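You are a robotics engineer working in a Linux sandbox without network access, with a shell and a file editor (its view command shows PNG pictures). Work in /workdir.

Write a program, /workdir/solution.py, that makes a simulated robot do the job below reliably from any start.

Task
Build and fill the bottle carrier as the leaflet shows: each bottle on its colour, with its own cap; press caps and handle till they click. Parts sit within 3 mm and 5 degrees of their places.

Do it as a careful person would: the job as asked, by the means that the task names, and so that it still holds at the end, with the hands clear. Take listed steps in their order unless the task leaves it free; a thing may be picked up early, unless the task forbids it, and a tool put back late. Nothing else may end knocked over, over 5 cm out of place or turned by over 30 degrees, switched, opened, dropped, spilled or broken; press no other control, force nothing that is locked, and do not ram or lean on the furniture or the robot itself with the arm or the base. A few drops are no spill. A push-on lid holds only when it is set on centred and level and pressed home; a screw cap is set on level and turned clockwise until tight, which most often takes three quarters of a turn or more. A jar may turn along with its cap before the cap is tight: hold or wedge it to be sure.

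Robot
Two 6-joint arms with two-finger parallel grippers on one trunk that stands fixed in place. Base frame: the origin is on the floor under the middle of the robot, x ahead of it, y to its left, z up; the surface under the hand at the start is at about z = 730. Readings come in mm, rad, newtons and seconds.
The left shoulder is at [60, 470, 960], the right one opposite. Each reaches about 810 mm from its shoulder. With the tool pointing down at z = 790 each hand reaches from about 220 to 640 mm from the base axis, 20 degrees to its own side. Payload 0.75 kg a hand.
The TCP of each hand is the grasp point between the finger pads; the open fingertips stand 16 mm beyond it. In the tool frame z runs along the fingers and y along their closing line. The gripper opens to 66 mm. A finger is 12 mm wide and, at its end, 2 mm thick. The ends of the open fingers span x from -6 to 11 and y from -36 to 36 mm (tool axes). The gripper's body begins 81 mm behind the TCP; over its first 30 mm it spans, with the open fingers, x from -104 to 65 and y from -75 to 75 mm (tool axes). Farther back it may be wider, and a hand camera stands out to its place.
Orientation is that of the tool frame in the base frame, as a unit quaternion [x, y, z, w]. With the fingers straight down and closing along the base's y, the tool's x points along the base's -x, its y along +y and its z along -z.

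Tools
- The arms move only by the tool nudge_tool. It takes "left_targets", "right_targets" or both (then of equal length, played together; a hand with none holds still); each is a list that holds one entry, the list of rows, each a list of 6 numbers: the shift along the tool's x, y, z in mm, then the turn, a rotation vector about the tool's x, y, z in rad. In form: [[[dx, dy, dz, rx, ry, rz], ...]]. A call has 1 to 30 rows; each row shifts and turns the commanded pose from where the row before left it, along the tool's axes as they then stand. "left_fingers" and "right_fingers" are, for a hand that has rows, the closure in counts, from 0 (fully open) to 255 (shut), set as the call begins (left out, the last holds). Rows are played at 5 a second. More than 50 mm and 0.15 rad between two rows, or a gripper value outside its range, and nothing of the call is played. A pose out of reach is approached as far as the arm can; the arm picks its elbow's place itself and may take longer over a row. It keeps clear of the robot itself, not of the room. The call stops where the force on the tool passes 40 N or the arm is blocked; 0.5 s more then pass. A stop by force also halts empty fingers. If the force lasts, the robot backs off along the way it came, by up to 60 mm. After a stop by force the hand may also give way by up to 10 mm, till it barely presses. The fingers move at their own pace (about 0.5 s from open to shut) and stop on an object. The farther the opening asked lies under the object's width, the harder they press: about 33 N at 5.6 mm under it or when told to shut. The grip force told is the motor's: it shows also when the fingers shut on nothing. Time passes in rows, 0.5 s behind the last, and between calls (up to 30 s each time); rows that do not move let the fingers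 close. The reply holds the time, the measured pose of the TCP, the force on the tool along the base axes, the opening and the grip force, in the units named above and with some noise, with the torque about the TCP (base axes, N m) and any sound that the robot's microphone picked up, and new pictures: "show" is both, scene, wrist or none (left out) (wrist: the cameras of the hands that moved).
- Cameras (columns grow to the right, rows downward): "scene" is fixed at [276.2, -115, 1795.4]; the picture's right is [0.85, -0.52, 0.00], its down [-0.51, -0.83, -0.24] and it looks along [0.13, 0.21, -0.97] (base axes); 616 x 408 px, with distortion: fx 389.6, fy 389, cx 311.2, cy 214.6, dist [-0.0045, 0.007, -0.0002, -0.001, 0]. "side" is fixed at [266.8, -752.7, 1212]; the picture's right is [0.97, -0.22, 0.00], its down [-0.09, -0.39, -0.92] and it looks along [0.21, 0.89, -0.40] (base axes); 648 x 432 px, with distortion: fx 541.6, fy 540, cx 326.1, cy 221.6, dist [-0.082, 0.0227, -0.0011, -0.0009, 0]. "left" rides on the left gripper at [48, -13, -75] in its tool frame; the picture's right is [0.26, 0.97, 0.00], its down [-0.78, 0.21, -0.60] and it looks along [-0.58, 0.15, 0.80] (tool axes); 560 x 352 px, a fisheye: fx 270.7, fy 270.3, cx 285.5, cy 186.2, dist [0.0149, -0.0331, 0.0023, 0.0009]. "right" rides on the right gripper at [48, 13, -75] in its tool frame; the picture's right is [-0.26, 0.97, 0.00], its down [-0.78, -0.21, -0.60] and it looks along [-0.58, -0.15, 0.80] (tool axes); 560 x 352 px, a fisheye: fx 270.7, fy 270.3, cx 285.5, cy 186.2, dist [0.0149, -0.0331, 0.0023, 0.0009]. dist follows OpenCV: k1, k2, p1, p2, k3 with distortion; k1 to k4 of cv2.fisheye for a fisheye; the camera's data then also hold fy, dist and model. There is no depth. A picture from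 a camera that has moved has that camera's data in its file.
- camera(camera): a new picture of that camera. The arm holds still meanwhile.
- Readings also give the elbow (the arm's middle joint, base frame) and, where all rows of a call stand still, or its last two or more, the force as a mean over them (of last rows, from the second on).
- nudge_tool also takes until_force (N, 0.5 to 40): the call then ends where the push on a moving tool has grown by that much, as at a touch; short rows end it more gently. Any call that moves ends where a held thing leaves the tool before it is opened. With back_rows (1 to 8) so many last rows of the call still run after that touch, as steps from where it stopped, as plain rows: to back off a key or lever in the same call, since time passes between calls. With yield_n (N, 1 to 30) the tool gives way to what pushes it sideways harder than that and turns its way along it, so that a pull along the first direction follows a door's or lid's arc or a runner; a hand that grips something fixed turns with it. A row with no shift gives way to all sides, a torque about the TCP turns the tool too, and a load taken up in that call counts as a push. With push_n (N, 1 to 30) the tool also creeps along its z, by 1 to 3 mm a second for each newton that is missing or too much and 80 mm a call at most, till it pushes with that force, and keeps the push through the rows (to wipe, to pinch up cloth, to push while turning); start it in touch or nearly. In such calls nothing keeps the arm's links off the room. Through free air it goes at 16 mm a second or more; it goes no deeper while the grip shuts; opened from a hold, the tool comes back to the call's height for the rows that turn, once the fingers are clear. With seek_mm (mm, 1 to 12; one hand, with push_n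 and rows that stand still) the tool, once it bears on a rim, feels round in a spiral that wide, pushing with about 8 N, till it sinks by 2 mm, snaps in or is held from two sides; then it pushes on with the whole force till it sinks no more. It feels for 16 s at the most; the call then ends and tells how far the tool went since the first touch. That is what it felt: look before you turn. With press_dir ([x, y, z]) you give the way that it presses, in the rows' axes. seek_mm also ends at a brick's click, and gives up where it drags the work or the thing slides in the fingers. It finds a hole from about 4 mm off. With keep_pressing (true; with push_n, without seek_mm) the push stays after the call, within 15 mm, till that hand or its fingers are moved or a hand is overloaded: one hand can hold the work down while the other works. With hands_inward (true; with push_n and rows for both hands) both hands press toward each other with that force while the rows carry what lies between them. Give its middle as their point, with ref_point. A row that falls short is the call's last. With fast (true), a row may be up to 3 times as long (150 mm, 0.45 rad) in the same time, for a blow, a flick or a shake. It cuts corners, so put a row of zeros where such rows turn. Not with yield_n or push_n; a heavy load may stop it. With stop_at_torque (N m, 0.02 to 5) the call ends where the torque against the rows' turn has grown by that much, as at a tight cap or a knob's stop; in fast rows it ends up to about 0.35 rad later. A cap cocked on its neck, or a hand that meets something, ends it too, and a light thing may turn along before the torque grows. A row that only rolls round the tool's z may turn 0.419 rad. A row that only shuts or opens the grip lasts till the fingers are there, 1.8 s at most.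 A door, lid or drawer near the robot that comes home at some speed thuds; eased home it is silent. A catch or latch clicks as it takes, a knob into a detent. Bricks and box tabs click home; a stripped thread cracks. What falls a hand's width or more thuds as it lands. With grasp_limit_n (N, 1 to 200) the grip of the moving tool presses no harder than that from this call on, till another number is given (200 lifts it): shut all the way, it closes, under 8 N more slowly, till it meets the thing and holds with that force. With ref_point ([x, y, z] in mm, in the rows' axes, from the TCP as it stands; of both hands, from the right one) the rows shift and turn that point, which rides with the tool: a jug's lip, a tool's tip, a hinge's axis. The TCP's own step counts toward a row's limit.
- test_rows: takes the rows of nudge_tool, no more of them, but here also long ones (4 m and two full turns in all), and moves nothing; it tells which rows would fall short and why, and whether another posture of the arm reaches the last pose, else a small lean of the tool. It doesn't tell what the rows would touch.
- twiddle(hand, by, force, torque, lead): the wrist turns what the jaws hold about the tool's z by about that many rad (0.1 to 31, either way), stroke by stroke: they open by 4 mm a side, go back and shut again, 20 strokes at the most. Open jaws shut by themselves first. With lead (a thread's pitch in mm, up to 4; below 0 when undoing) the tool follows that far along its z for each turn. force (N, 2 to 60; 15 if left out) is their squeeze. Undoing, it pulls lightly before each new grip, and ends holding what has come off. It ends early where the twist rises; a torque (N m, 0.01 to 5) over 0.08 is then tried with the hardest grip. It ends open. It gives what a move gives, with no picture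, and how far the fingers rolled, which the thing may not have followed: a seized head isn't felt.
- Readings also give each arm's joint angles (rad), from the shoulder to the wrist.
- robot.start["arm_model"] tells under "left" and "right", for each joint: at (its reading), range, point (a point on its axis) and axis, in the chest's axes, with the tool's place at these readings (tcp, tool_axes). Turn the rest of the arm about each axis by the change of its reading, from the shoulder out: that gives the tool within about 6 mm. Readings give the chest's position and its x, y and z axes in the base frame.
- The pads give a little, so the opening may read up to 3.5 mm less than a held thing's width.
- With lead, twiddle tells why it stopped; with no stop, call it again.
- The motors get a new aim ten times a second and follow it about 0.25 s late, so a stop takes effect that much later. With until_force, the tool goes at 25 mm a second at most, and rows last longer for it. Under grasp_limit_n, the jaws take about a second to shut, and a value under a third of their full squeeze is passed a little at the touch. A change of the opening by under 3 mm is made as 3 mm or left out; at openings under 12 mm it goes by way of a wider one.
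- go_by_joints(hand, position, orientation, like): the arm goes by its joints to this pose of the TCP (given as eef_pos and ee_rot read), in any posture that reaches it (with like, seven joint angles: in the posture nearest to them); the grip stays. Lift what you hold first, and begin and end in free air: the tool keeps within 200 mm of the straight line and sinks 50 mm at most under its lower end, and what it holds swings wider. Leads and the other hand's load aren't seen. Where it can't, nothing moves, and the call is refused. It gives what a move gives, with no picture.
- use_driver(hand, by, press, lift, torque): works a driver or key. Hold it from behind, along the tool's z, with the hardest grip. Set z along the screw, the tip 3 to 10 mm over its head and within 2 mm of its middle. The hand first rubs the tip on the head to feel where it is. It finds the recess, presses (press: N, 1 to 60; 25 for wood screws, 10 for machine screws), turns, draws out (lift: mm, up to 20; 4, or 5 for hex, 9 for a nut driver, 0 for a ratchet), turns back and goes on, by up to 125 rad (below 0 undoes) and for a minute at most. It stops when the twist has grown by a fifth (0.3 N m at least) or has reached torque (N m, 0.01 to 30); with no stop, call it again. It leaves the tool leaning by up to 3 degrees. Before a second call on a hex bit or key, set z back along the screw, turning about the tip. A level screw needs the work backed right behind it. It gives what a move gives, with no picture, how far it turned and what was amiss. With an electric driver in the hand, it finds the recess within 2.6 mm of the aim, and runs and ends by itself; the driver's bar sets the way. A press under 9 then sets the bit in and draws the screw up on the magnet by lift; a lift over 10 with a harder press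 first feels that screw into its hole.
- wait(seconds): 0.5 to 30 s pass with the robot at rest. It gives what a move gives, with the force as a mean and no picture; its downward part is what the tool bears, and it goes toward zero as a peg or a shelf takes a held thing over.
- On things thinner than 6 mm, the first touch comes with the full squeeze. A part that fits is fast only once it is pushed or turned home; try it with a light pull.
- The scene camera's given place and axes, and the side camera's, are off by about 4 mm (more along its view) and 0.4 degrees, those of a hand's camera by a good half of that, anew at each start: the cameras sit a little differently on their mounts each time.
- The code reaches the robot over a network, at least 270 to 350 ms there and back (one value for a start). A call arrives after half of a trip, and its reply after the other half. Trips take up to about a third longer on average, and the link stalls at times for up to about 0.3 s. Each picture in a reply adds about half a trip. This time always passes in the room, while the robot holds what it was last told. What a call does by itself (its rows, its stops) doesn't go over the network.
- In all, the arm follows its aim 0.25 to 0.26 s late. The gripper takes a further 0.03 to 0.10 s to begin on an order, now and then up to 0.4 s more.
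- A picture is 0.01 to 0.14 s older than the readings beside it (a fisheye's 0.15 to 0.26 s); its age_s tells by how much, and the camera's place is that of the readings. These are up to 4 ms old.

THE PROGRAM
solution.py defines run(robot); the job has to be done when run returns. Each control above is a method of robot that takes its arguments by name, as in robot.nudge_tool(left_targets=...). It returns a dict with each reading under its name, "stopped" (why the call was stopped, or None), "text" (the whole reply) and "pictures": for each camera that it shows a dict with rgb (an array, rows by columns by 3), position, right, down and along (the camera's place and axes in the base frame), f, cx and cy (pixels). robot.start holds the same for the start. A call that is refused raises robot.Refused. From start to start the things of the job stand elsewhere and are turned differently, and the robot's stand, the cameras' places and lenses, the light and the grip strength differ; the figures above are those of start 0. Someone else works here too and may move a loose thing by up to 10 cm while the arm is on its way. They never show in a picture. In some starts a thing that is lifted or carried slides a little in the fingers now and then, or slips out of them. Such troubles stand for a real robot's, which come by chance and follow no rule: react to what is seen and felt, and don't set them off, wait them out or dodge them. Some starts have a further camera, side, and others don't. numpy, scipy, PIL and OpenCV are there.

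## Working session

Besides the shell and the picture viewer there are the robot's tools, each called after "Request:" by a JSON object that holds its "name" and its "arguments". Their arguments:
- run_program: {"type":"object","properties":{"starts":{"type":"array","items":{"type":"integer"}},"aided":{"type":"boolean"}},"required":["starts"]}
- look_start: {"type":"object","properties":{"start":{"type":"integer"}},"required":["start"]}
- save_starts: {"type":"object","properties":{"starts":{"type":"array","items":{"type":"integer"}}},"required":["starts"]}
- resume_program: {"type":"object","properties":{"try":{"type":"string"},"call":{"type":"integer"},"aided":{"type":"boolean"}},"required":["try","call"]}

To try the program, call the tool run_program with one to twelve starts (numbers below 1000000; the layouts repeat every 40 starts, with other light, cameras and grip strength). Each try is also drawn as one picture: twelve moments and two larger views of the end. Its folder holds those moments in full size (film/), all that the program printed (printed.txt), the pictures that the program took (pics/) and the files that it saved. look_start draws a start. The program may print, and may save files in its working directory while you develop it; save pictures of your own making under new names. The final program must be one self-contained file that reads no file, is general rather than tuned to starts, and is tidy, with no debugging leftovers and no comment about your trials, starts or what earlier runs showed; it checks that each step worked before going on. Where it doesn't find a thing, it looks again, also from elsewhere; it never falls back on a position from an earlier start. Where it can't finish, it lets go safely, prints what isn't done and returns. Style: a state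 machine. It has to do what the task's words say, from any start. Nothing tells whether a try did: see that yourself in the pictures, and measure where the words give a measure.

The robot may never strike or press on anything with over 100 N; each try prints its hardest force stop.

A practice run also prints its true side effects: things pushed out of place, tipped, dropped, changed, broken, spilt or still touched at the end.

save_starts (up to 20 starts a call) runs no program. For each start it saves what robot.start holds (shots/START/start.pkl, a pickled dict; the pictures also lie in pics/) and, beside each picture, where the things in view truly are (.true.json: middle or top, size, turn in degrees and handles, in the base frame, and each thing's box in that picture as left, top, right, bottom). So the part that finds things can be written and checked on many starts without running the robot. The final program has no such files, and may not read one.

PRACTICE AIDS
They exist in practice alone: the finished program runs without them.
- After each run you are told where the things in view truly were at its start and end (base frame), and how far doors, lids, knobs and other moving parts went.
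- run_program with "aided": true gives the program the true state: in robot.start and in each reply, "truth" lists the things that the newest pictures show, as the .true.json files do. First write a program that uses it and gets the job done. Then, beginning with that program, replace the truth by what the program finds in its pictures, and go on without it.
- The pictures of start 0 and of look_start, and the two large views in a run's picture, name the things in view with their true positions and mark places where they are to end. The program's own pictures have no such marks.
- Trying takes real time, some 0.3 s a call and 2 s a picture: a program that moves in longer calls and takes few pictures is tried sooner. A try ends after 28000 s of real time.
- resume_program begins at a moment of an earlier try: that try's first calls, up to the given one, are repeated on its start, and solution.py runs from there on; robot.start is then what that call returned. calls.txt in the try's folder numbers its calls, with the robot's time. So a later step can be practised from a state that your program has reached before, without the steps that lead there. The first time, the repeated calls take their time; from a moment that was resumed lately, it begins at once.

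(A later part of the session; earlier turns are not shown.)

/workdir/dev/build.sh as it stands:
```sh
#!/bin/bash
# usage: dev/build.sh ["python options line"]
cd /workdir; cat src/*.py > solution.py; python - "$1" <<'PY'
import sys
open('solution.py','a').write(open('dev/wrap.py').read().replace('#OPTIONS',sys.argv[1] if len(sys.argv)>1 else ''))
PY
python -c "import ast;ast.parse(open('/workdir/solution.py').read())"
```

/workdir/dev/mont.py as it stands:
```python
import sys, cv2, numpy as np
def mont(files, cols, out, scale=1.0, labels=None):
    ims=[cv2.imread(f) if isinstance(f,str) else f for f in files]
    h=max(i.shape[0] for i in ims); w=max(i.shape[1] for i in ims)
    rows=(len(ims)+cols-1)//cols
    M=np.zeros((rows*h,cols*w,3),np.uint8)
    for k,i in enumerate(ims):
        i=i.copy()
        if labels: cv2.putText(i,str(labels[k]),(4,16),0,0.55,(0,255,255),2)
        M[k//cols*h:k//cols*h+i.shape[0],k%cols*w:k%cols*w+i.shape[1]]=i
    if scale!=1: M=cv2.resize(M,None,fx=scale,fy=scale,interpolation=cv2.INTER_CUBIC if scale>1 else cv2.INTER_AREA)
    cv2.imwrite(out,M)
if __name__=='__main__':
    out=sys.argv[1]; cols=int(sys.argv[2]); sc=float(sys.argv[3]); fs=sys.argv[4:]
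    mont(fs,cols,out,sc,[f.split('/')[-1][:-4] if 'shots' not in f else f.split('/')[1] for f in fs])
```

```bash
cd /workdir; cat dev/wrap.py; cat dev/st.sh dev/brief.sh dev/log.sh dev/ov.sh; cat dev/ck.py; ls runs/037_start62 runs/037_start62/pics | head -50
```

```text
# ======== practice wrapper (not part of the final program)
import pickle, sys, os, time, io, traceback
np.set_printoptions(suppress=True,precision=1,linewidth=200)
RESUME=None; UNTIL=None; EXP=None; DROP=None
#OPTIONS
class Proxy:
    def __init__(s,robot):
        s.r=robot; s.start=robot.start; s.Refused=robot.Refused; s.log=[('start',{},robot.start)]; s.n=0; s.t=0
    def __getattr__(s,name):
        def f(**k):
            s.n+=1
            try: r=getattr(s.r,name)(**k)
            except s.Refused as e: print('   REFUSED',name,e); s.log.append((name,k,e)); raise
            s.log.append((name,k,r)); s.t=r.get('time_s',s.t); s.last=r
            x=[l for l in r['text'].split('\n') if l and not l.startswith(('left_','right_','chest','time_s','left j','right j','stops so far'))] if name!='camera' else ''
            if x: print('   TXT',s.n,x)
            return r
        return f
import builtins
def print(*a,**k):
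    e=sys.exc_info()[0]
    if e and e is not Setback and 'Refused' not in e.__name__: builtins.print('BUG',traceback.format_exc())
    builtins.print(*a,**k)
def _d(M): return np.r_[M[:3,3],heading(M[:3,0]),slant(M)]
def _e(M): return unscrew(M)*[1,1,1,57.3,57.3,57.3]
PX=None; VIEWS=[]
_obs=Belief.observe
def _observe(self,body,views,least=0.45):
    b=body.pose().copy(); q=_obs(self,body,views,least)
    if q is not None: print(f'      obs {body.name} {"+".join(v.tag for v in views)} q={q:.2f}{"" if q>=least else " REJ"}',_e(inv(b)@body.pose()) if q>=least else '')
    return q
Belief.observe=_observe
def _flush():
    os.makedirs('ov',exist_ok=True)
    while VIEWS:
        v=VIEWS.pop(); im=cv2.resize(np.clip(v.image,0,255).astype(np.uint8)[...,::-1],None,fx=1.5,fy=1.5,interpolation=cv2.INTER_CUBIC)
        for b in v.camera.belief.solids():
            if b.name in('room','forearm'): continue
            s=Sighting(v,b)
            if len(s.points):
                for u in (s.pixels(s.points)+.5)*1.5-.5: cv2.circle(im,tuple(np.round(u*16).astype(int)),11,(255,255,0),-1,cv2.LINE_AA,4)
        cv2.imwrite(f'ov/{v.tag}.jpg',im,[1,88])
_vi=View.__init__
def _vinit(self,p,c):
    _vi(self,p,c); self.tag=f'{PX.n:04d}{c.name[0]}'
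    if OVERLAY and PX.n: VIEWS.append(self)
View.__init__=_vinit
OVERLAY=globals().get('OVERLAY',True)
_pl=Arm.play
JOB=None; DROPPED=[]; RNG=None
def _play(self,rows,**o):
    _flush(); p=JOB and JOB.part
    if DROP and not o and JOB.state=='carry' and p.arm is self and p.held() and len(rows)>5 and p not in DROPPED:
        DROPPED.append(p)
        if DROP(p,RNG):
            k=int(RNG.integers(1,max(2,int(.7*len(rows))))); _pl(self,rows[:k]); print('EMULATED DROP',p.name,self.pose()[:3,3].round(),k,len(rows))
            _pl(self,rows[k:k+2],**{self.name+'_fingers':int(max(0,(66-p.width-8)/.259))}); _pl(self,[[0.]*6]*2); self.call('wait',seconds=1); _pl(self,[[0.]*6]*2,**{self.name+'_fingers':255})
            print('   TRUTH',[(t['name'],t['centre'],t.get('tilt')) for t in PX.last.get('truth') or [] if all(w in t['name'] for w in p.name.split())])
            JOB.setbacks=0; self.anchor(); raise Setback('emulated slip')
    _pl(self,rows,**o)
    if o: print(f'   {PX.n} {self.name[0]} fingers',o.get(self.name+'_fingers'),'w',self.width,'F',PX.last[self.name+'_gripper_force'])
Arm.play=_play
_mv=Arm.drive
def _drive(self,*poses,**k):
    _flush(); _mv(self,*poses,**k); P=self.pose(); T=poses[-1]; held=[b for b in self.belief.bodies if b.parent is self.hand and isinstance(b,Part)]
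    print(f'   {PX.n} {self.name[0]} t{PX.t:.0f} to',T[:3,3].round(),'err',self.miss(),f'{gap(P,T)[1]:.1f}d F',np.array(PX.last[self.name+'_force']).round(),k.get('push') or '',*[('part',b.error()[:3,3]) [1] for b in held if b.home.known and norm(b.error()[:2,3])<20])
Arm.drive=_drive
class _P(pickle.Pickler):
    def persistent_id(s,o):
        if isinstance(o,Proxy): return 'robot'
        if type(o).__name__=='method': return 'robot'
        if isinstance(o,type) and o.__name__ in globals() and globals()[o.__name__] is o: return 'class:'+o.__name__
class _U(pickle.Unpickler):
    def persistent_load(s,i): return PX if i=='robot' else globals()[i[6:]]
def _load(path):
    old,n=_U(open(path,'rb')).load(); job=Job(PX); PX.n=n
    keep=[i for i,b in enumerate(old.belief.bodies) if b.name!='scene']; ix=np.concatenate([np.arange(6*i,6*i+6) for i in keep]); old.belief.cov=old.belief.cov[np.ix_(ix,ix)]; old.belief.bodies=[old.belief.bodies[i] for i in keep]
    m={id(a):b for a,b in zip(old.belief.bodies,job.belief.bodies)}; m.update({id(a):b for a,b in zip(old.arms,job.arms)})
    tr=lambda v: m.get(id(v),v)
    job.belief.cov=old.belief.cov; job.belief.random=old.belief.random
    for a,b in [*zip(old.belief.bodies,job.belief.bodies),*zip(old.arms,job.arms),(old,job)]:
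        for k,v in vars(a).items():
            if k in('belief','robot','seat','holds','picks','origin','rim','eye','limbs','span','scene','hear') or k=='shape' or (k=='opening' and not isinstance(b,Arm)) or (a is old and isinstance(v,list) and k not in('log',)) : continue
            setattr(b,k,tr(v))
    for a in job.arms: a.hand.shape=gripper_shape(round(a.width*2)/2)
    return job
def run(robot):
    global PX,JOB,RNG
    real=sys.stdout; sys.stdout=open('out.txt','w',buffering=1); PX=Proxy(robot); t0=time.time(); job=None
    try:
        global RESUME
        if isinstance(RESUME,list):
            def when(p):
                n=os.path.basename(p)[:4].lstrip('0'); return [float(l.split('t=')[1].split()[0]) for l in open(os.path.dirname(p)+'/../out.txt') if l.startswith(f'== {n} ')][0]
            RESUME=min(RESUME,key=lambda p:abs(when(p)-robot.start['time_s']))
        if RESUME:
            PX.start=pickle.load(open(os.path.dirname(RESUME)+'/start.pkl','rb')); job=_load(RESUME)
        else: job=Job(PX)
        JOB=job; RNG=np.random.default_rng(int(PX.start['pictures']['left']['rgb'].sum())+PX.n)
        os.makedirs('ck',exist_ok=True); pickle.dump(PX.start,open('ck/start.pkl','wb'))
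        if EXP: EXP(job); job.state=None
        while job.state:
            _flush(); name=job.part.name if job.part else ''
            print(f'== {PX.n} {job.state} {name} t={PX.t:.0f} real={time.time()-t0:.0f} cpu={time.process_time():.0f}')
            if UNTIL and eval(UNTIL): break
            if job.state in ('locate','grasp','abandon'): _P(open(f'ck/{PX.n:04d}_{job.state}.pkl','wb')).dump((job,PX.n))
            if job.state=='check': p=job.part; print('CHECK',p.name,p.seated(),p.clicked,_e(p.error()),_e(p.home.error())[:3] if isinstance(p,Cap) else '')
            job.step()
        _flush()
    except Exception: traceback.print_exc(file=sys.stdout); traceback.print_exc(file=real)
    finally:
        pickle.dump(PX.log,open('log.pkl','wb'))
        if job:
            for b in job.belief.solids(): print('END',b.name,_d(b.pose()))
            for a in job.arms: print('END',a.name,np.degrees(a.linkage.local),a.linkage.parent.local[:3,3]-a.shoulder)
        sys.stdout=real
#!/bin/bash
# dev/st.sh run [from]: states in one line, with setbacks
grep -v "^   [^T]\|^   TXT\|^END\|^CHECK\|^      " /workdir/runs/$1/out.txt | awk -v a=${2:-0} '/^== /{n=$2} n>=a' | awk '/^== /{ if($3~/grasp|locate|hand_over|put_down|abandon|finish|inspect/) printf "%s:%s %s; ",$2,$3,($4~/^t=/?"":substr($4,1,3)); next} {printf "<%s> ",substr($0,1,130)} END{print ""}' | sed 's/  */ /g'
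#!/bin/bash
# dev/brief.sh run from to : moves and texts only, plus observations of the current part
/workdir/dev/log.sh $1 $2 $3 | awk '/^== /{k=($5 ~ /^t=/) ? $4 : $4" "$5; print $1,$2,$3,$4,$5; next} /^ obs /{ if (index($0,"obs " k)==0) next; if (prev==$2 $3 $4) next; prev=$2 $3 $4} {print}' | sed 's/ t[0-9]* to//; s/\. / /g; s/\.\]/]/g' | cut -c1-${4:-130}
#!/bin/bash
# dev/log.sh run from_call to_call : compact log
awk -v a=$2 -v b=$3 '/^== /{n=$2} /^   [0-9]+ /{n=$1} (n>=a&&n<=b&&!/^END/){print}' /workdir/runs/$1/out.txt | sed 's/  */ /g; s/\[ /[/g; s/ \]/]/g; s/-0\. /0 /g; s/-0\.\]/0]/g; s/0\. /0 /g' | cut -c1-170
#!/bin/bash
# ov.sh run from to [cols scale]
cd /workdir/dev; f=$(ls ../runs/$1/ov/*.jpg | awk -F/ -v a=$2 -v b=$3 '{n=substr($NF,1,4)+0; if(n>=a&&n<=b)print}'); python mont.py /tmp/m.png ${4:-3} ${5:-0.62} $f
"""load a checkpoint offline"""
from lib import *
import __main__
def ckload(path):
    st=pickle.load(open(os.path.dirname(path)+'/start.pkl','rb'))
    class Rb: start=st; Refused=KeyError
    import lib
    class U(pickle.Unpickler):
        def persistent_load(s,i): return Rb if i=='robot' else getattr(lib,i[6:])
    return U(open(path,'rb')).load()[0]
def calls(run):
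    """{call number: (name,args,reply)}"""
    L=pickle.load(open(run+'/log.pkl','rb')); first=int([l for l in open(run+'/out.txt') if l.startswith('==')][0].split()[1])
    return {first+i:x for i,x in enumerate(L) if i}
def pic_view(job,C,n,mounts={}):
    name=C[n][1]['camera']; a=getattr(job,name); p=C[n][2]['pictures'][name]; st=job.left.robot.start
    m=inv(shift(*a.shoulder)@a.reading(st))@camera_pose(st['pictures'][name])
    a.linkage.angles=a.linkage.solve(shift(*-a.shoulder)@camera_pose(p)@inv(m))
    return View(p,a.camera)
def fresh(j):
    """today's shapes for an old checkpoint"""
    n=Job(j.left.robot)
    for a,b in zip(j.belief.bodies,n.belief.bodies):
        if 'hand' in a.name.split(): a.shape=gripper_shape(round(getattr(j,a.name.split()[0]).width*2)/2)
        else: a.shape=b.shape
    return j

SKIP=('belief','robot','seat','holds','picks','rim','eye','limbs','span','scene','hear','shape','origin')
def renew(old):
    job=Job(old.left.robot); m={id(a):b for a,b in zip(old.belief.bodies,job.belief.bodies)}; m.update({id(a):b for a,b in zip(old.arms,job.arms)})
    job.belief.cov=old.belief.cov
    for a,b in [*zip(old.belief.bodies,job.belief.bodies),*zip(old.arms,job.arms),(old,job)]:
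        for k,v in vars(a).items():
            if k in SKIP or (a is old and isinstance(v,list)) or (k=='opening' and not isinstance(b,Arm)): continue
            setattr(b,k,m.get(id(v),v))
    for a in job.arms: a.hand.shape=gripper_shape(round(a.width*2)/2)
    return job
runs/037_start62:
calls.txt
film
film.png
pics
printed.txt
solution.py

runs/037_start62/pics:
000_left.json
000_left.png
000_right.json
000_right.png
000_scene.json
000_scene.png
000_side.json
000_side.png
006_left.json
006_left.png
012_right.json
012_right.png
015_left.json
015_left.png
017_left.json
017_left.png
020_left.json
020_left.png
022_left.json
022_left.png
028_right.json
028_right.png
031_right.json
031_right.png
033_right.json
033_right.png
036_right.json
036_right.png
039_right.json
039_right.png
043_left.json
043_left.png
046_left.json
046_left.png
051_left.json
051_left.png
056_left.json
056_left.png
060_left.json
060_left.png
063_left.json
```

```bash
cd /workdir; cat src/d_arm.py
```

```text
# ---------------------------------------------------------------------------------------------------- arms

UPPER_ARM, FOREARM, HAND = np.array([59.5, 0, 300.0]), 300.0, 199.8


class Linkage(Body):
    """The joints of one arm, in the frame of its shoulder. The belief holds the offsets of their readings."""

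    DOUBT = np.radians([1, 0.5, 0.5, 3, 2.5, 3.5])

    def __init__(self, belief, shoulder):
        mounting = Body(belief, "shoulder", local=shift(*shoulder), doubt=spread(4, 2, 0.2))
        super().__init__(belief, "linkage", None, mounting, np.zeros(6), self.DOUBT)
        self.angles, self.latest = np.zeros(6), (None, None)

    def chain(self, angles):
        """The frames of the six joints and the tool."""
        offsets = (0, 0, 0), (0, 0, 0), UPPER_ARM, (0, 0, FOREARM), (0, 0, 0), (0, 0, 0)
        frames = [np.eye(4)]
        for offset, axis, angle in zip(offsets, "zyyzyz", np.degrees(angles)):
            frames.append(frames[-1] @ shift(*offset) @ turn(axis, angle))
        return np.array(frames[1:] + [frames[-1] @ shift(z=HAND)])

    def solve(self, pose):
        """The joint angles for a pose of the tool. The elbow is stretched out where the pose is too far."""
        wrist = apply(pose, (0, 0, -HAND))
        upper, crook = norm(UPPER_ARM), np.arctan2(UPPER_ARM[0], UPPER_ARM[2])
        cosine = (wrist @ wrist - upper ** 2 - FOREARM ** 2) / (2 * upper * FOREARM)
        bend, waist = np.arccos(min(cosine, 1)), np.arctan2(wrist[1], wrist[0])
        lift = (np.arctan2(norm(wrist[:2]), wrist[2]) - crook
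                - np.arctan2(FOREARM * np.sin(bend), upper + FOREARM * np.cos(bend)))
        rest = turn("y", -np.degrees(lift + bend + crook)) @ turn("z", -np.degrees(waist)) @ pose
        return np.array([waist, lift, bend + crook, np.arctan2(rest[1, 2], rest[0, 2]),
                         np.arccos(np.clip(rest[2, 2], -1, 1)), np.arctan2(rest[2, 1], -rest[2, 0])])

    def frames(self):
        """The true frames of the joints and the tool, in the base frame."""
        angles = tuple(self.angles + self.local)
        if angles != self.latest[0]:
            self.latest = angles, self.chain(angles)
        return self.parent.pose() @ self.latest[1]

    def axes(self):
        """The small motion in the base frame for a turn of each joint."""
        return np.array([adjoint(frame)[:, k] for frame, k in zip(self.frames(), (5, 4, 4, 5, 4, 5))]).T

    def pose(self):
        return self.frames()[-1]

    def motions(self):
        out = self.parent.motions()
        out[:, self.span] = self.axes()
        return out

    def corrected(self, step):
        return self.local + step

    def doubt_more(self):
        self.belief.cov[self.span, self.span] += np.diag(np.square(0.06 * self.DOUBT))


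class Forearm(Body):
    def __init__(self, belief, linkage):
        shape = Shape()
        shape.box((-36, -36, -FOREARM - 30), (36, 36, 25))
        super().__init__(belief, "forearm", shape, linkage, np.eye(4))

    def pose(self):
        return self.parent.frames()[3]


def camera_pose(picture):
    pose = shift(*picture["position"])
    pose[:3, :3] = Rotation.from_matrix(np.c_[picture["right"], picture["down"], picture["along"]]).as_matrix()
    return pose


class Setback(Exception):
    """A step did not go as planned."""


class Arm:
    """One arm with its hand and camera. All its poses are true ones, as far as the belief knows."""

    PLAY = spread(0.4, 0.4, 0.1, 0.1)
    STIFFNESS = np.array([170e3, 320e3, 300e3, 35e3, 115e3, 35e3])
    JITTER = np.radians([0.06, 0.15, 0.28, 0.15, 0.15, 0.2])
    LEARNING = np.array([0.4, 0.4, 0.2, 0.2, 0.2, 0.2])
    OPEN = 66.0

    def __init__(self, robot, belief, name, hear):
        self.robot, self.belief, self.name, self.hear = robot, belief, name, hear
        self.side = 1 if name == "left" else -1
        self.shoulder = np.array([60.0, 470.0 * self.side, 960.0])
        self.linkage = Linkage(belief, self.shoulder)
        self.hand = Body(belief, name + " hand", None, self.linkage, np.eye(4), self.PLAY)
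        self.forearm = Forearm(belief, self.linkage)
        self.limbs = self.hand, self.forearm
        self.mount = inv(shift(*self.shoulder) @ self.reading(robot.start)) @ camera_pose(robot.start["pictures"][name])
        self.camera = Body(belief, name, None, self.hand, self.mount, spread(1.4, 2.8, 0.3, 0.3))
        self.eye = View(robot.start["pictures"][name], self.camera)
        self.lags = np.radians([[0.13, 0.37, 0.85, 0.2, 0.2, 0.17], [-0.13, 0.03, 0.0, -0.17, -0.2, -0.17]])
        self.rising = np.ones(6, int)
        self.command = self.reading(robot.start)
        self.opening = self.fellow = self.aim = self.force = None
        self.trim, self.bias = np.zeros(6), np.zeros(3)
        self.passed = self.linkage.angles = self.linkage.solve(self.command)
        self.read(robot.start)

    def reading(self, reply):
        pose = shift(*(reply[self.name + "_eef_pos"] - self.shoulder))
        pose[:3, :3] = Rotation.from_quat(reply[self.name + "_ee_rot"]).as_matrix()
        return pose

    def follow(self, reading):
        """Takes in a new reading of the tool. What the offsets leave unexplained changes as the arm moves."""
        before = self.linkage.pose()
        self.linkage.angles = self.linkage.solve(reading)
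        distance, angle = gap(before, self.linkage.pose())
        kept = np.exp(-distance / 150 - angle / 25)
        self.hand.local = screw(kept * unscrew(self.hand.local))
        self.belief.cov[self.hand.span] *= kept
        self.belief.cov[:, self.hand.span] *= kept
        self.hand.loosen(self.PLAY * np.sqrt(1 - kept ** 2))

    def read(self, reply):
        self.follow(self.reading(reply))
        self.width = reply[self.name + "_grip_width"]
        self.hand.shape = gripper_shape(round(self.width * 2) / 2)

    def call(self, control, **arguments):
        """Uses a control of the robot. The resting arm creeps, so both take in the reply."""
        reply = getattr(self.robot, control)(**arguments)
        self.read(reply)
        self.fellow.read(reply)
        self.force = reply[self.name + "_force"][2]
        self.hear(reply["text"])
        return reply

    def pose(self):
        return self.hand.pose()

    def laden(self):
        return len(self.hand.load()) > 1

    def grips(self, width):
        """Whether the shut fingers have something of this width between them."""
        return max(width / 2, width - 5) < self.width < width + 1.3

    def cramped(self):
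        return self.room([self.pose()])[0] < 25

    def pads(self):
        """The tool's axes at the place where the fingers pinch."""
        return self.pose() @ shift(2.5, 0, 14)

    def view(self):
        picture = self.robot.camera(camera=self.name)["pictures"][self.name]
        self.follow(shift(*-self.shoulder) @ camera_pose(picture) @ inv(self.mount))
        return View(picture, self.camera)

    def joints(self, pose):
        """The readings at which the hand is truly at the pose."""
        return self.linkage.solve(inv(self.linkage.parent.pose()) @ pose @ inv(self.hand.local)) - self.linkage.local

    @contextmanager
    def imagine(self, pose):
        """Lets the belief have the hand at the pose for a while."""
        angles, self.linkage.angles = self.linkage.angles, self.joints(pose)
        try:
            yield
        finally:
            self.linkage.angles = angles

    def room(self, poses, width=None, skip=(), closing=0.0):
        """The clearance of the forearm, the hand and what it carries at each of the poses."""
        movers = [(self.hand.shape if width is None else gripper_shape(width, closing), np.eye(4))]
        movers += [(body.shape, inv(self.pose()) @ body.pose()) for body in self.belief.solids(skip)
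                   if body.rides(self.hand)]
        skip = [*skip, *self.limbs, *(body for body in self.belief.bodies if body.rides(self.hand))]
        forearms = [self.linkage.parent.pose() @ self.linkage.chain(self.joints(pose) + self.linkage.local)[3]
                    for pose in poses]
        return np.minimum(self.belief.clearance(movers, poses, skip),
                          self.belief.clearance([(self.forearm.shape, np.eye(4))], forearms, skip))

    def facing(self, target, yaw, elevation, distance):
        """The pose in which the camera looks at the target, past the tips of the fingers."""
        tool = pointing((0, 0, 0), yaw, 71 - elevation)
        sight = apply(turn("z", yaw) @ turn("y", elevation), (distance, 0, 0))
        return shift(*(target - sight - apply(tool, self.camera.local[:3, 3]))) @ tool

    def strain(self, pose):
        """How awkward the pose is for the arm: about 0 to 1, and infinite where it is out of reach."""
        waist, lift, elbow, twist, wrist, roll = np.degrees(self.joints(pose))
        if not (abs(waist) <= 80 and lift < 68 and 34 < elbow < 160 and abs(twist) < 120 and 18 < wrist < 120
                and abs(roll) < 165):
            return np.inf
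        return (max(0, 68 - elbow) / 32) ** 2 + (twist / 120) ** 2 + (roll / 180) ** 2 + (max(0, 40 - wrist) / 30) ** 2

    def raised(self, pose, height):
        """The pose lifted to a height, and drawn in as far as the arm needs for that."""
        pose = shift(z=max(0, height - pose[2, 3])) @ pose
        while norm(reach := apply(pose, (0, 0, -HAND)) - self.shoulder) > 590 and norm(reach[:2]) > 100:
            pose = shift(*(-5 * unit(reach[:2]))) @ pose
        return pose

    def tool(self, angles):
        """Where the hand truly is at these readings."""
        return self.linkage.parent.pose() @ self.linkage.chain(angles + self.linkage.local)[-1] @ self.hand.local

    def sweep(self, a, b):
        """Poses from a to b with all joints turning evenly."""
        first, last = self.joints(a), self.joints(b)
        count = int(max(abs(last - first) @ [650, 550, 400, 150, 220, 0] / 42, np.degrees(abs(last - first).max()) / 7,
                        gap(a, b)[1] / 7)) + 1
        return [self.tool(angles) for angles in np.linspace(first, last, count + 1)[1:]]

    def path(self, poses, step=35.0):
        """Poses to pass in even steps, with a gentle start and end."""
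        way = [poses[0]] + [pose for a, b in pairwise(poses) for pose in between(a, b, step)]
        for _ in range(2):
            for index in (-1, 1):
                a, b = (way[-1], way[-2]) if index < 0 else way[:2]
                if max(gap(a, b) / np.array([8, 2])) > 1:
                    way.insert(index, a @ screw(0.35 * unscrew(inv(a) @ b)))
        return way[1:]

    def lag(self, angles):
        """How far each joint comes to rest from its aim, after falling and after rising. The shoulder's lag grows
        with the weight that it bears."""
        elbow = apply(turn("y", np.degrees(angles[1])), UPPER_ARM)[0]
        moment = 0.02 * elbow + 0.0114 * FOREARM * np.sin(angles[1] + angles[2])
        return self.lags + moment * np.radians([[0, 0.22, 0, 0, 0, 0], [0, 0.03, 0, 0, 0, 0]])

    def anchor(self):
        """Sets the commanded pose afresh, to where it keeps the arm as it stands."""
        angles = self.linkage.angles - self.lag(self.linkage.angles).mean(0)
        self.command = self.linkage.chain(angles)[-1]
        like = np.insert(angles * [-self.side, 1, 1, -self.side, 1, -self.side], 2, 0)
        orientation = Rotation.from_matrix(self.command[:3, :3]).as_quat()
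        position = self.command[:3, 3] + self.shoulder
        try:
            self.call("go_by_joints", hand=self.name, position=position.tolist(), orientation=orientation.tolist(),
                      like=like.tolist())
        except self.robot.Refused:
            self.command = self.linkage.chain(self.linkage.angles)[-1]

    def play(self, rows, **options):
        for first in range(0, len(rows), 30):
            reply = self.call("nudge_tool", **{self.name + "_targets": [rows[first:first + 30]]}, **options)
            if reply["stopped"]:
                self.anchor()
                raise Setback(f"the {self.name} arm was stopped: {reply['stopped']}")
            if "out of reach" in reply["text"]:
                self.anchor()
                if np.any(rows):
                    raise Setback(f"the {self.name} arm fell short")

    def drive(self, *poses, step=8.0, push=0.0):
        """Goes on from the last aim through the poses. Each joint is led by the lag that friction gives it in the
        way that it turns, and by what it yields to the force with which the fingertips are to push down."""
        force = np.array([0, 0, -push])
        wrench = np.r_[force, np.cross(apply(self.pose(), (0, 0, 17)), force)]
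        lead = self.linkage.axes().T @ wrench / self.STIFFNESS
        rows = []
        for pose in self.path([self.aim, *poses], step):
            angles = self.joints(pose) + self.trim
            turning = abs(angles - self.passed) > self.JITTER
            self.rising = np.where(turning, angles > self.passed, self.rising)
            self.passed = np.where(turning, angles, self.passed)
            command = self.linkage.chain(angles - self.lag(angles)[self.rising, range(6)] + lead)[-1]
            distance, angle = gap(self.command, command)
            for left in range(int(max(distance / 48, angle / 8.3)) + 1, 0, -1):
                row = unscrew(inv(self.command) @ command) / left
                rows.append(row.tolist())
                self.command = self.command @ screw(row)
        self.aim = poses[-1]
        self.play(rows)

    def move(self, *poses, step=35.0, free=True):
        """Goes from where the hand is through the poses. In free air the lags are learnt."""
        self.aim, self.passed, self.trim = self.pose(), self.linkage.angles, np.zeros(6)
        turned = abs(self.joints(poses[-1]) - self.linkage.angles) > 0.015
        self.drive(*poses, step=step)
        if free:
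            if max(gap(self.pose(), self.aim) / np.array([20, 4])) > 1:
                self.anchor()
                raise Setback(f"the {self.name} arm did not get where it was sent")
            surprise = self.linkage.angles - self.joints(self.aim)
            self.lags[self.rising, range(6)] += turned * np.clip(surprise, -0.008, 0.008) * self.LEARNING

    def miss(self, point=(0, 0, 17)):
        return apply(self.pose(), point) - apply(self.aim, point)

    def trim_by(self, motion):
        self.trim = self.trim + self.joints(motion @ self.aim) - self.joints(self.aim)

    def steer(self, point):
        """Trims the next moves so that a point of the hand gets over its place. A slight turn about the wrist does
        that with the least backlash."""
        wrist = apply(self.aim, (0, 0, -HAND))
        lever, step = apply(self.aim, point) - wrist, -0.9 * self.miss(point)
        step[2] = -step[:2] @ lever[:2] / lever[2]
        self.trim_by(shift(*wrist) @ screw([0, 0, 0, *np.cross(lever, step) / (lever @ lever)]) @ shift(*-wrist))

    def refine(self, tolerance, point=(0, 0, 17)):
        """Corrects till a point of the hand is that nearly over or under its place."""
        for attempt in range(6):
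            *aside, above = self.miss(point)
            high = above > 2
            if norm(aside) < tolerance + 0.1 * attempt and not high:
                return
            self.steer(point)
            if high:
                self.trim_by(shift(z=-0.7 * above))
            self.drive(self.aim)
        if norm(np.maximum(self.miss(point), [-np.inf, -np.inf, 0])) > 5:
            raise Setback(f"something is in the way of the {self.name} hand")

    def settle(self, pose, tolerance, point=(0, 0, 17)):
        self.move(pose)
        self.refine(tolerance, point)

    def meet(self, pose):
        """Goes to a pose in the air, and corrects in all directions."""
        self.move(pose)
        for _ in range(4):
            if norm(self.miss()) > 1.5:
                self.trim_by(shift(*-0.7 * self.miss()))
                self.drive(self.aim)

    def unload(self):
        """Takes back the push, without lifting the hand."""
        self.aim = shift(z=self.miss()[2]) @ self.aim
        self.passed = self.joints(self.aim) + self.trim
        self.drive(self.aim)

    def route(self, goal):
        """Poses that take the hand to the goal over whatever is in between, or none if there is no such way."""
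        def crossing(a, b):
            way = self.sweep(a, b)
            poses = np.array([*between(a, way[0], 12), *way, *between([a, *way][-2], b, 12)])
            near = norm(poses[:, None, :3, 3] - [start[:3, 3], goal[:3, 3]], axis=2)
            return way if (self.room(poses) >= np.minimum(18, (ends - 2 + 0.3 * near).min(1))).all() else []

        start = self.pose()
        ends = self.room([start, goal])
        if ends[1] < 0:
            return []
        if way := crossing(start, goal):
            return way
        low, high = sorted([start[2, 3], goal[2, 3]])
        for back, height in product((0, 60), np.r_[high:high + 260:20, high - 30:low:-30]):
            out = start @ shift(z=-back)
            up, over = self.raised(out, height), self.raised(goal, height)
            if ((way := crossing(up, over)) and self.room(between(over, goal, 20)).min() > min(ends[1] - 3, 10)
                    and self.room(between(start, out, 20) + between(out, up, 20)).min() > min(ends[0], 0) - 3):
                return [out, up, *way, goal] if back else [up, *way, goal]
        return []

    def go(self, goal):
        """Takes the hand to the goal if the way is free."""
        if way := self.route(goal):
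            self.move(*way, step=45)
        return bool(way)

    def travel(self, goal):
        """Takes the hand to the goal, and the other arm out of the way if need be."""
        if not (self.go(goal) or self.fellow.park() and self.go(goal)):
            raise Setback(f"the {self.name} arm has no free way")

    def claim(self, poses):
        """Sends the other arm away if it is near to where this one is going to be."""
        for pose in poses:
            with self.imagine(pose):
                crowded = self.fellow.cramped()
            if crowded:
                self.fellow.park()
                return

    def back_off(self, height):
        self.move(self.raised(self.pose(), self.pose()[2, 3] + height))

    def retreat(self, distance):
        self.move(self.pose() @ shift(z=-distance), step=20)

    def park(self):
        home = pointing((300, 330 * self.side, 1000), -30 * self.side)
        return gap(self.pose(), home)[0] > 20 and self.go(home)

    def watch(self, target, yaw, elevation, distance):
        """Points the camera at the target, from as near to this side as the arm has room."""
        for extra, swing in product((0, 40, 80), (0, -15, 15, -30, 30, -50, 50)):
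            pose = self.facing(target, yaw + swing, elevation, distance + extra)
            if self.strain(pose) < 2 and self.room([pose], self.OPEN)[0] > 30 and self.go(pose):
                if not self.laden():
                    self.fingers(self.OPEN)
                return True
        return False

    def peer(self, target, swing, elevation, distance):
        """Points the camera at the target, so far round from the arm's own side, with the other arm away."""
        self.fellow.park()
        return self.watch(target, heading(target - self.shoulder) + swing, elevation, distance)

    def fingers(self, width):
        if width == self.opening:
            return
        self.opening = width
        closure = int(np.clip((self.OPEN - width) / 0.259, 0, 255))
        self.play([[0.0] * 6] * 2, **{self.name + "_fingers": closure, "grasp_limit_n": 200})
```

```bash
cd /workdir; dev/build.sh "UNTIL='PX.n>240 or isinstance(job.part,Bottle)'"; cd dev; python mont.py /tmp/m.png 3 0.9 ../runs/037_start62/pics/{185_*,186_*,200_*,201_*,205_*,208_*}.png; ls ../runs/037_start62/pics | sed -n 100,200p | grep png | tr '\n' ' '
```

```text
186_right.png 200_left.png 201_right.png 205_right.png 208_right.png 217_left.png 218_right.png 220_left.png 221_right.png 231_left.png 232_right.png 239_left.png 241_left.png 249_left.png 250_right.png 255_left.png 256_right.png 261_left.png 262_right.png 267_left.png 268_right.png 273_left.png 274_right.png 280_left.png 281_right.png 288_left.png 289_right.png 296_left.png 297_right.png 302_left.png 303_right.png 307_left.png 309_left.png 312_left.png 315_left.png 316_right.png 321_left.png 322_right.png 327_left.png 328_right.png 332_left.png 334_right.png 338_left.png 339_right.png 344_left.png 345_right.png 352_right.png 353_left.png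 359_right.png 360_left.png 367_right.png 
```

Request:
{"name": "run_program", "arguments": {"starts": [62,59], "aided": true}}

```text
start 62: the program ran to its end; ended at 1492 s after 343 calls; force stops 0; side effects: none; picture: runs/038_start62/film.png
truly, at the start (base frame, mm): plywood carrier base middle [520.0, -7.0, 755.0], turned 140.0 degrees; long divider middle [580.0, -285.0, 766.0], turned -90.0 degrees; short divider middle [525.0, -240.0, 766.0], turned -90.0 degrees; short divider middle [470.0, -240.0, 766.0], turned -90.0 degrees; picnic name plate middle [495.0, -363.0, 765.0], turned -90.0 degrees; red juice bottle middle [588.0, 277.0, 789.0], turned -94.0 degrees; orange juice bottle middle [671.0, 347.0, 789.0], turned -94.0 degrees; yellow juice bottle middle [582.0, 202.0, 789.0], turned -94.0 degrees; green juice bottle middle [659.0, 196.0, 789.0], turned -94.0 degrees; blue juice bottle middle [594.0, 353.0, 789.0], turned -94.0 degrees; purple juice bottle middle [665.0, 272.0, 789.0], turned -94.0 degrees; red juice cap middle [520.0, 194.0, 744.0], turned -94.0 degrees; orange juice cap middle [475.0, 234.0, 744.0], turned -94.0 degrees; yellow juice cap middle [530.0, 334.0, 744.0], turned -94.0 degrees; green juice cap middle [485.0, 373.0, 744.0], turned -94.0 degrees; blue juice cap middle [525.0, 264.0, 744.0], turned -94.0 degrees
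truly, at the end (base frame, mm): plywood carrier base middle [308.0, 15.0, 755.0], turned 90.0 degrees; long divider middle [304.0, 15.0, 767.0], turned -90.0 degrees; short divider middle [304.0, -17.0, 767.0], turned 180.0 degrees; short divider middle [304.0, 47.0, 767.0], turned 180.0 degrees; picnic name plate middle [378.0, 19.0, 783.0], turned 90.0 degrees; red juice bottle middle [588.0, 277.0, 789.0], turned -94.0 degrees; orange juice bottle middle [671.0, 347.0, 789.0], turned -94.0 degrees; yellow juice bottle middle [582.0, 202.0, 789.0], turned -94.0 degrees; green juice bottle middle [659.0, 196.0, 789.0], turned -94.0 degrees; blue juice bottle middle [594.0, 353.0, 789.0], turned -94.0 degrees; purple juice bottle middle [665.0, 272.0, 789.0], turned -94.0 degrees; red juice cap middle [520.0, 194.0, 744.0], turned -94.0 degrees; orange juice cap middle [475.0, 234.0, 744.0], turned -94.0 degrees; yellow juice cap middle [530.0, 334.0, 744.0], turned -94.0 degrees; green juice cap middle [485.0, 373.0, 744.0], turned -94.0 degrees; blue juice cap middle [525.0, 264.0, 744.0], turned -94.0 degrees

start 59: the program ran to its end; ended at 394 s after 197 calls; force stops 0; side effects: none; picture: runs/038_start59/film.png
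truly, at the start (base frame, mm): plywood carrier base middle [577.0, 72.0, 755.0], turned -166.0 degrees; long divider middle [580.0, -185.0, 766.0], turned -90.0 degrees; short divider middle [525.0, -140.0, 766.0], turned -90.0 degrees; short divider middle [470.0, -140.0, 766.0], turned -90.0 degrees; picnic name plate middle [495.0, -263.0, 765.0], turned -90.0 degrees; red juice bottle middle [575.0, 375.0, 789.0], turned -90.0 degrees; orange juice bottle middle [652.0, 451.0, 789.0], turned -90.0 degrees; yellow juice bottle middle [575.0, 299.0, 789.0], turned -90.0 degrees; green juice bottle middle [652.0, 299.0, 789.0], turned -90.0 degrees; blue juice bottle middle [575.0, 451.0, 789.0], turned -90.0 degrees; purple juice bottle middle [652.0, 375.0, 789.0], turned -90.0 degrees; red juice cap middle [513.0, 287.0, 744.0], turned -90.0 degrees; orange juice cap middle [467.0, 235.0, 738.0], turned -176.0 degrees; yellow juice cap middle [513.0, 427.0, 744.0], turned -90.0 degrees; green juice cap middle [462.0, 430.0, 744.0], turned 82.0 degrees; blue juice cap middle [513.0, 357.0, 744.0], turned -90.0 degrees
truly, at the end (base frame, mm): plywood carrier base middle [306.0, 30.0, 755.0], turned -91.0 degrees; long divider middle [311.0, 30.0, 767.0], turned -91.0 degrees; short divider middle [311.0, 62.0, 767.0], turned 179.0 degrees; short divider middle [310.0, -2.0, 767.0], turned 179.0 degrees; picnic name plate middle [236.0, 30.0, 771.0], turned -91.0 degrees; red juice bottle middle [575.0, 375.0, 789.0], turned -90.0 degrees; orange juice bottle middle [652.0, 451.0, 789.0], turned -90.0 degrees; yellow juice bottle middle [575.0, 299.0, 789.0], turned -90.0 degrees; green juice bottle middle [652.0, 299.0, 789.0], turned -90.0 degrees;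 blue juice bottle middle [575.0, 451.0, 789.0], turned -90.0 degrees; purple juice bottle middle [652.0, 375.0, 789.0], turned -90.0 degrees; red juice cap middle [513.0, 287.0, 744.0], turned -90.0 degrees; orange juice cap middle [467.0, 235.0, 738.0], turned -176.0 degrees; yellow juice cap middle [513.0, 427.0, 744.0], turned -90.0 degrees; green juice cap middle [462.0, 430.0, 744.0], turned 82.0 degrees; blue juice cap middle [513.0, 357.0, 744.0], turned -90.0 degrees
```

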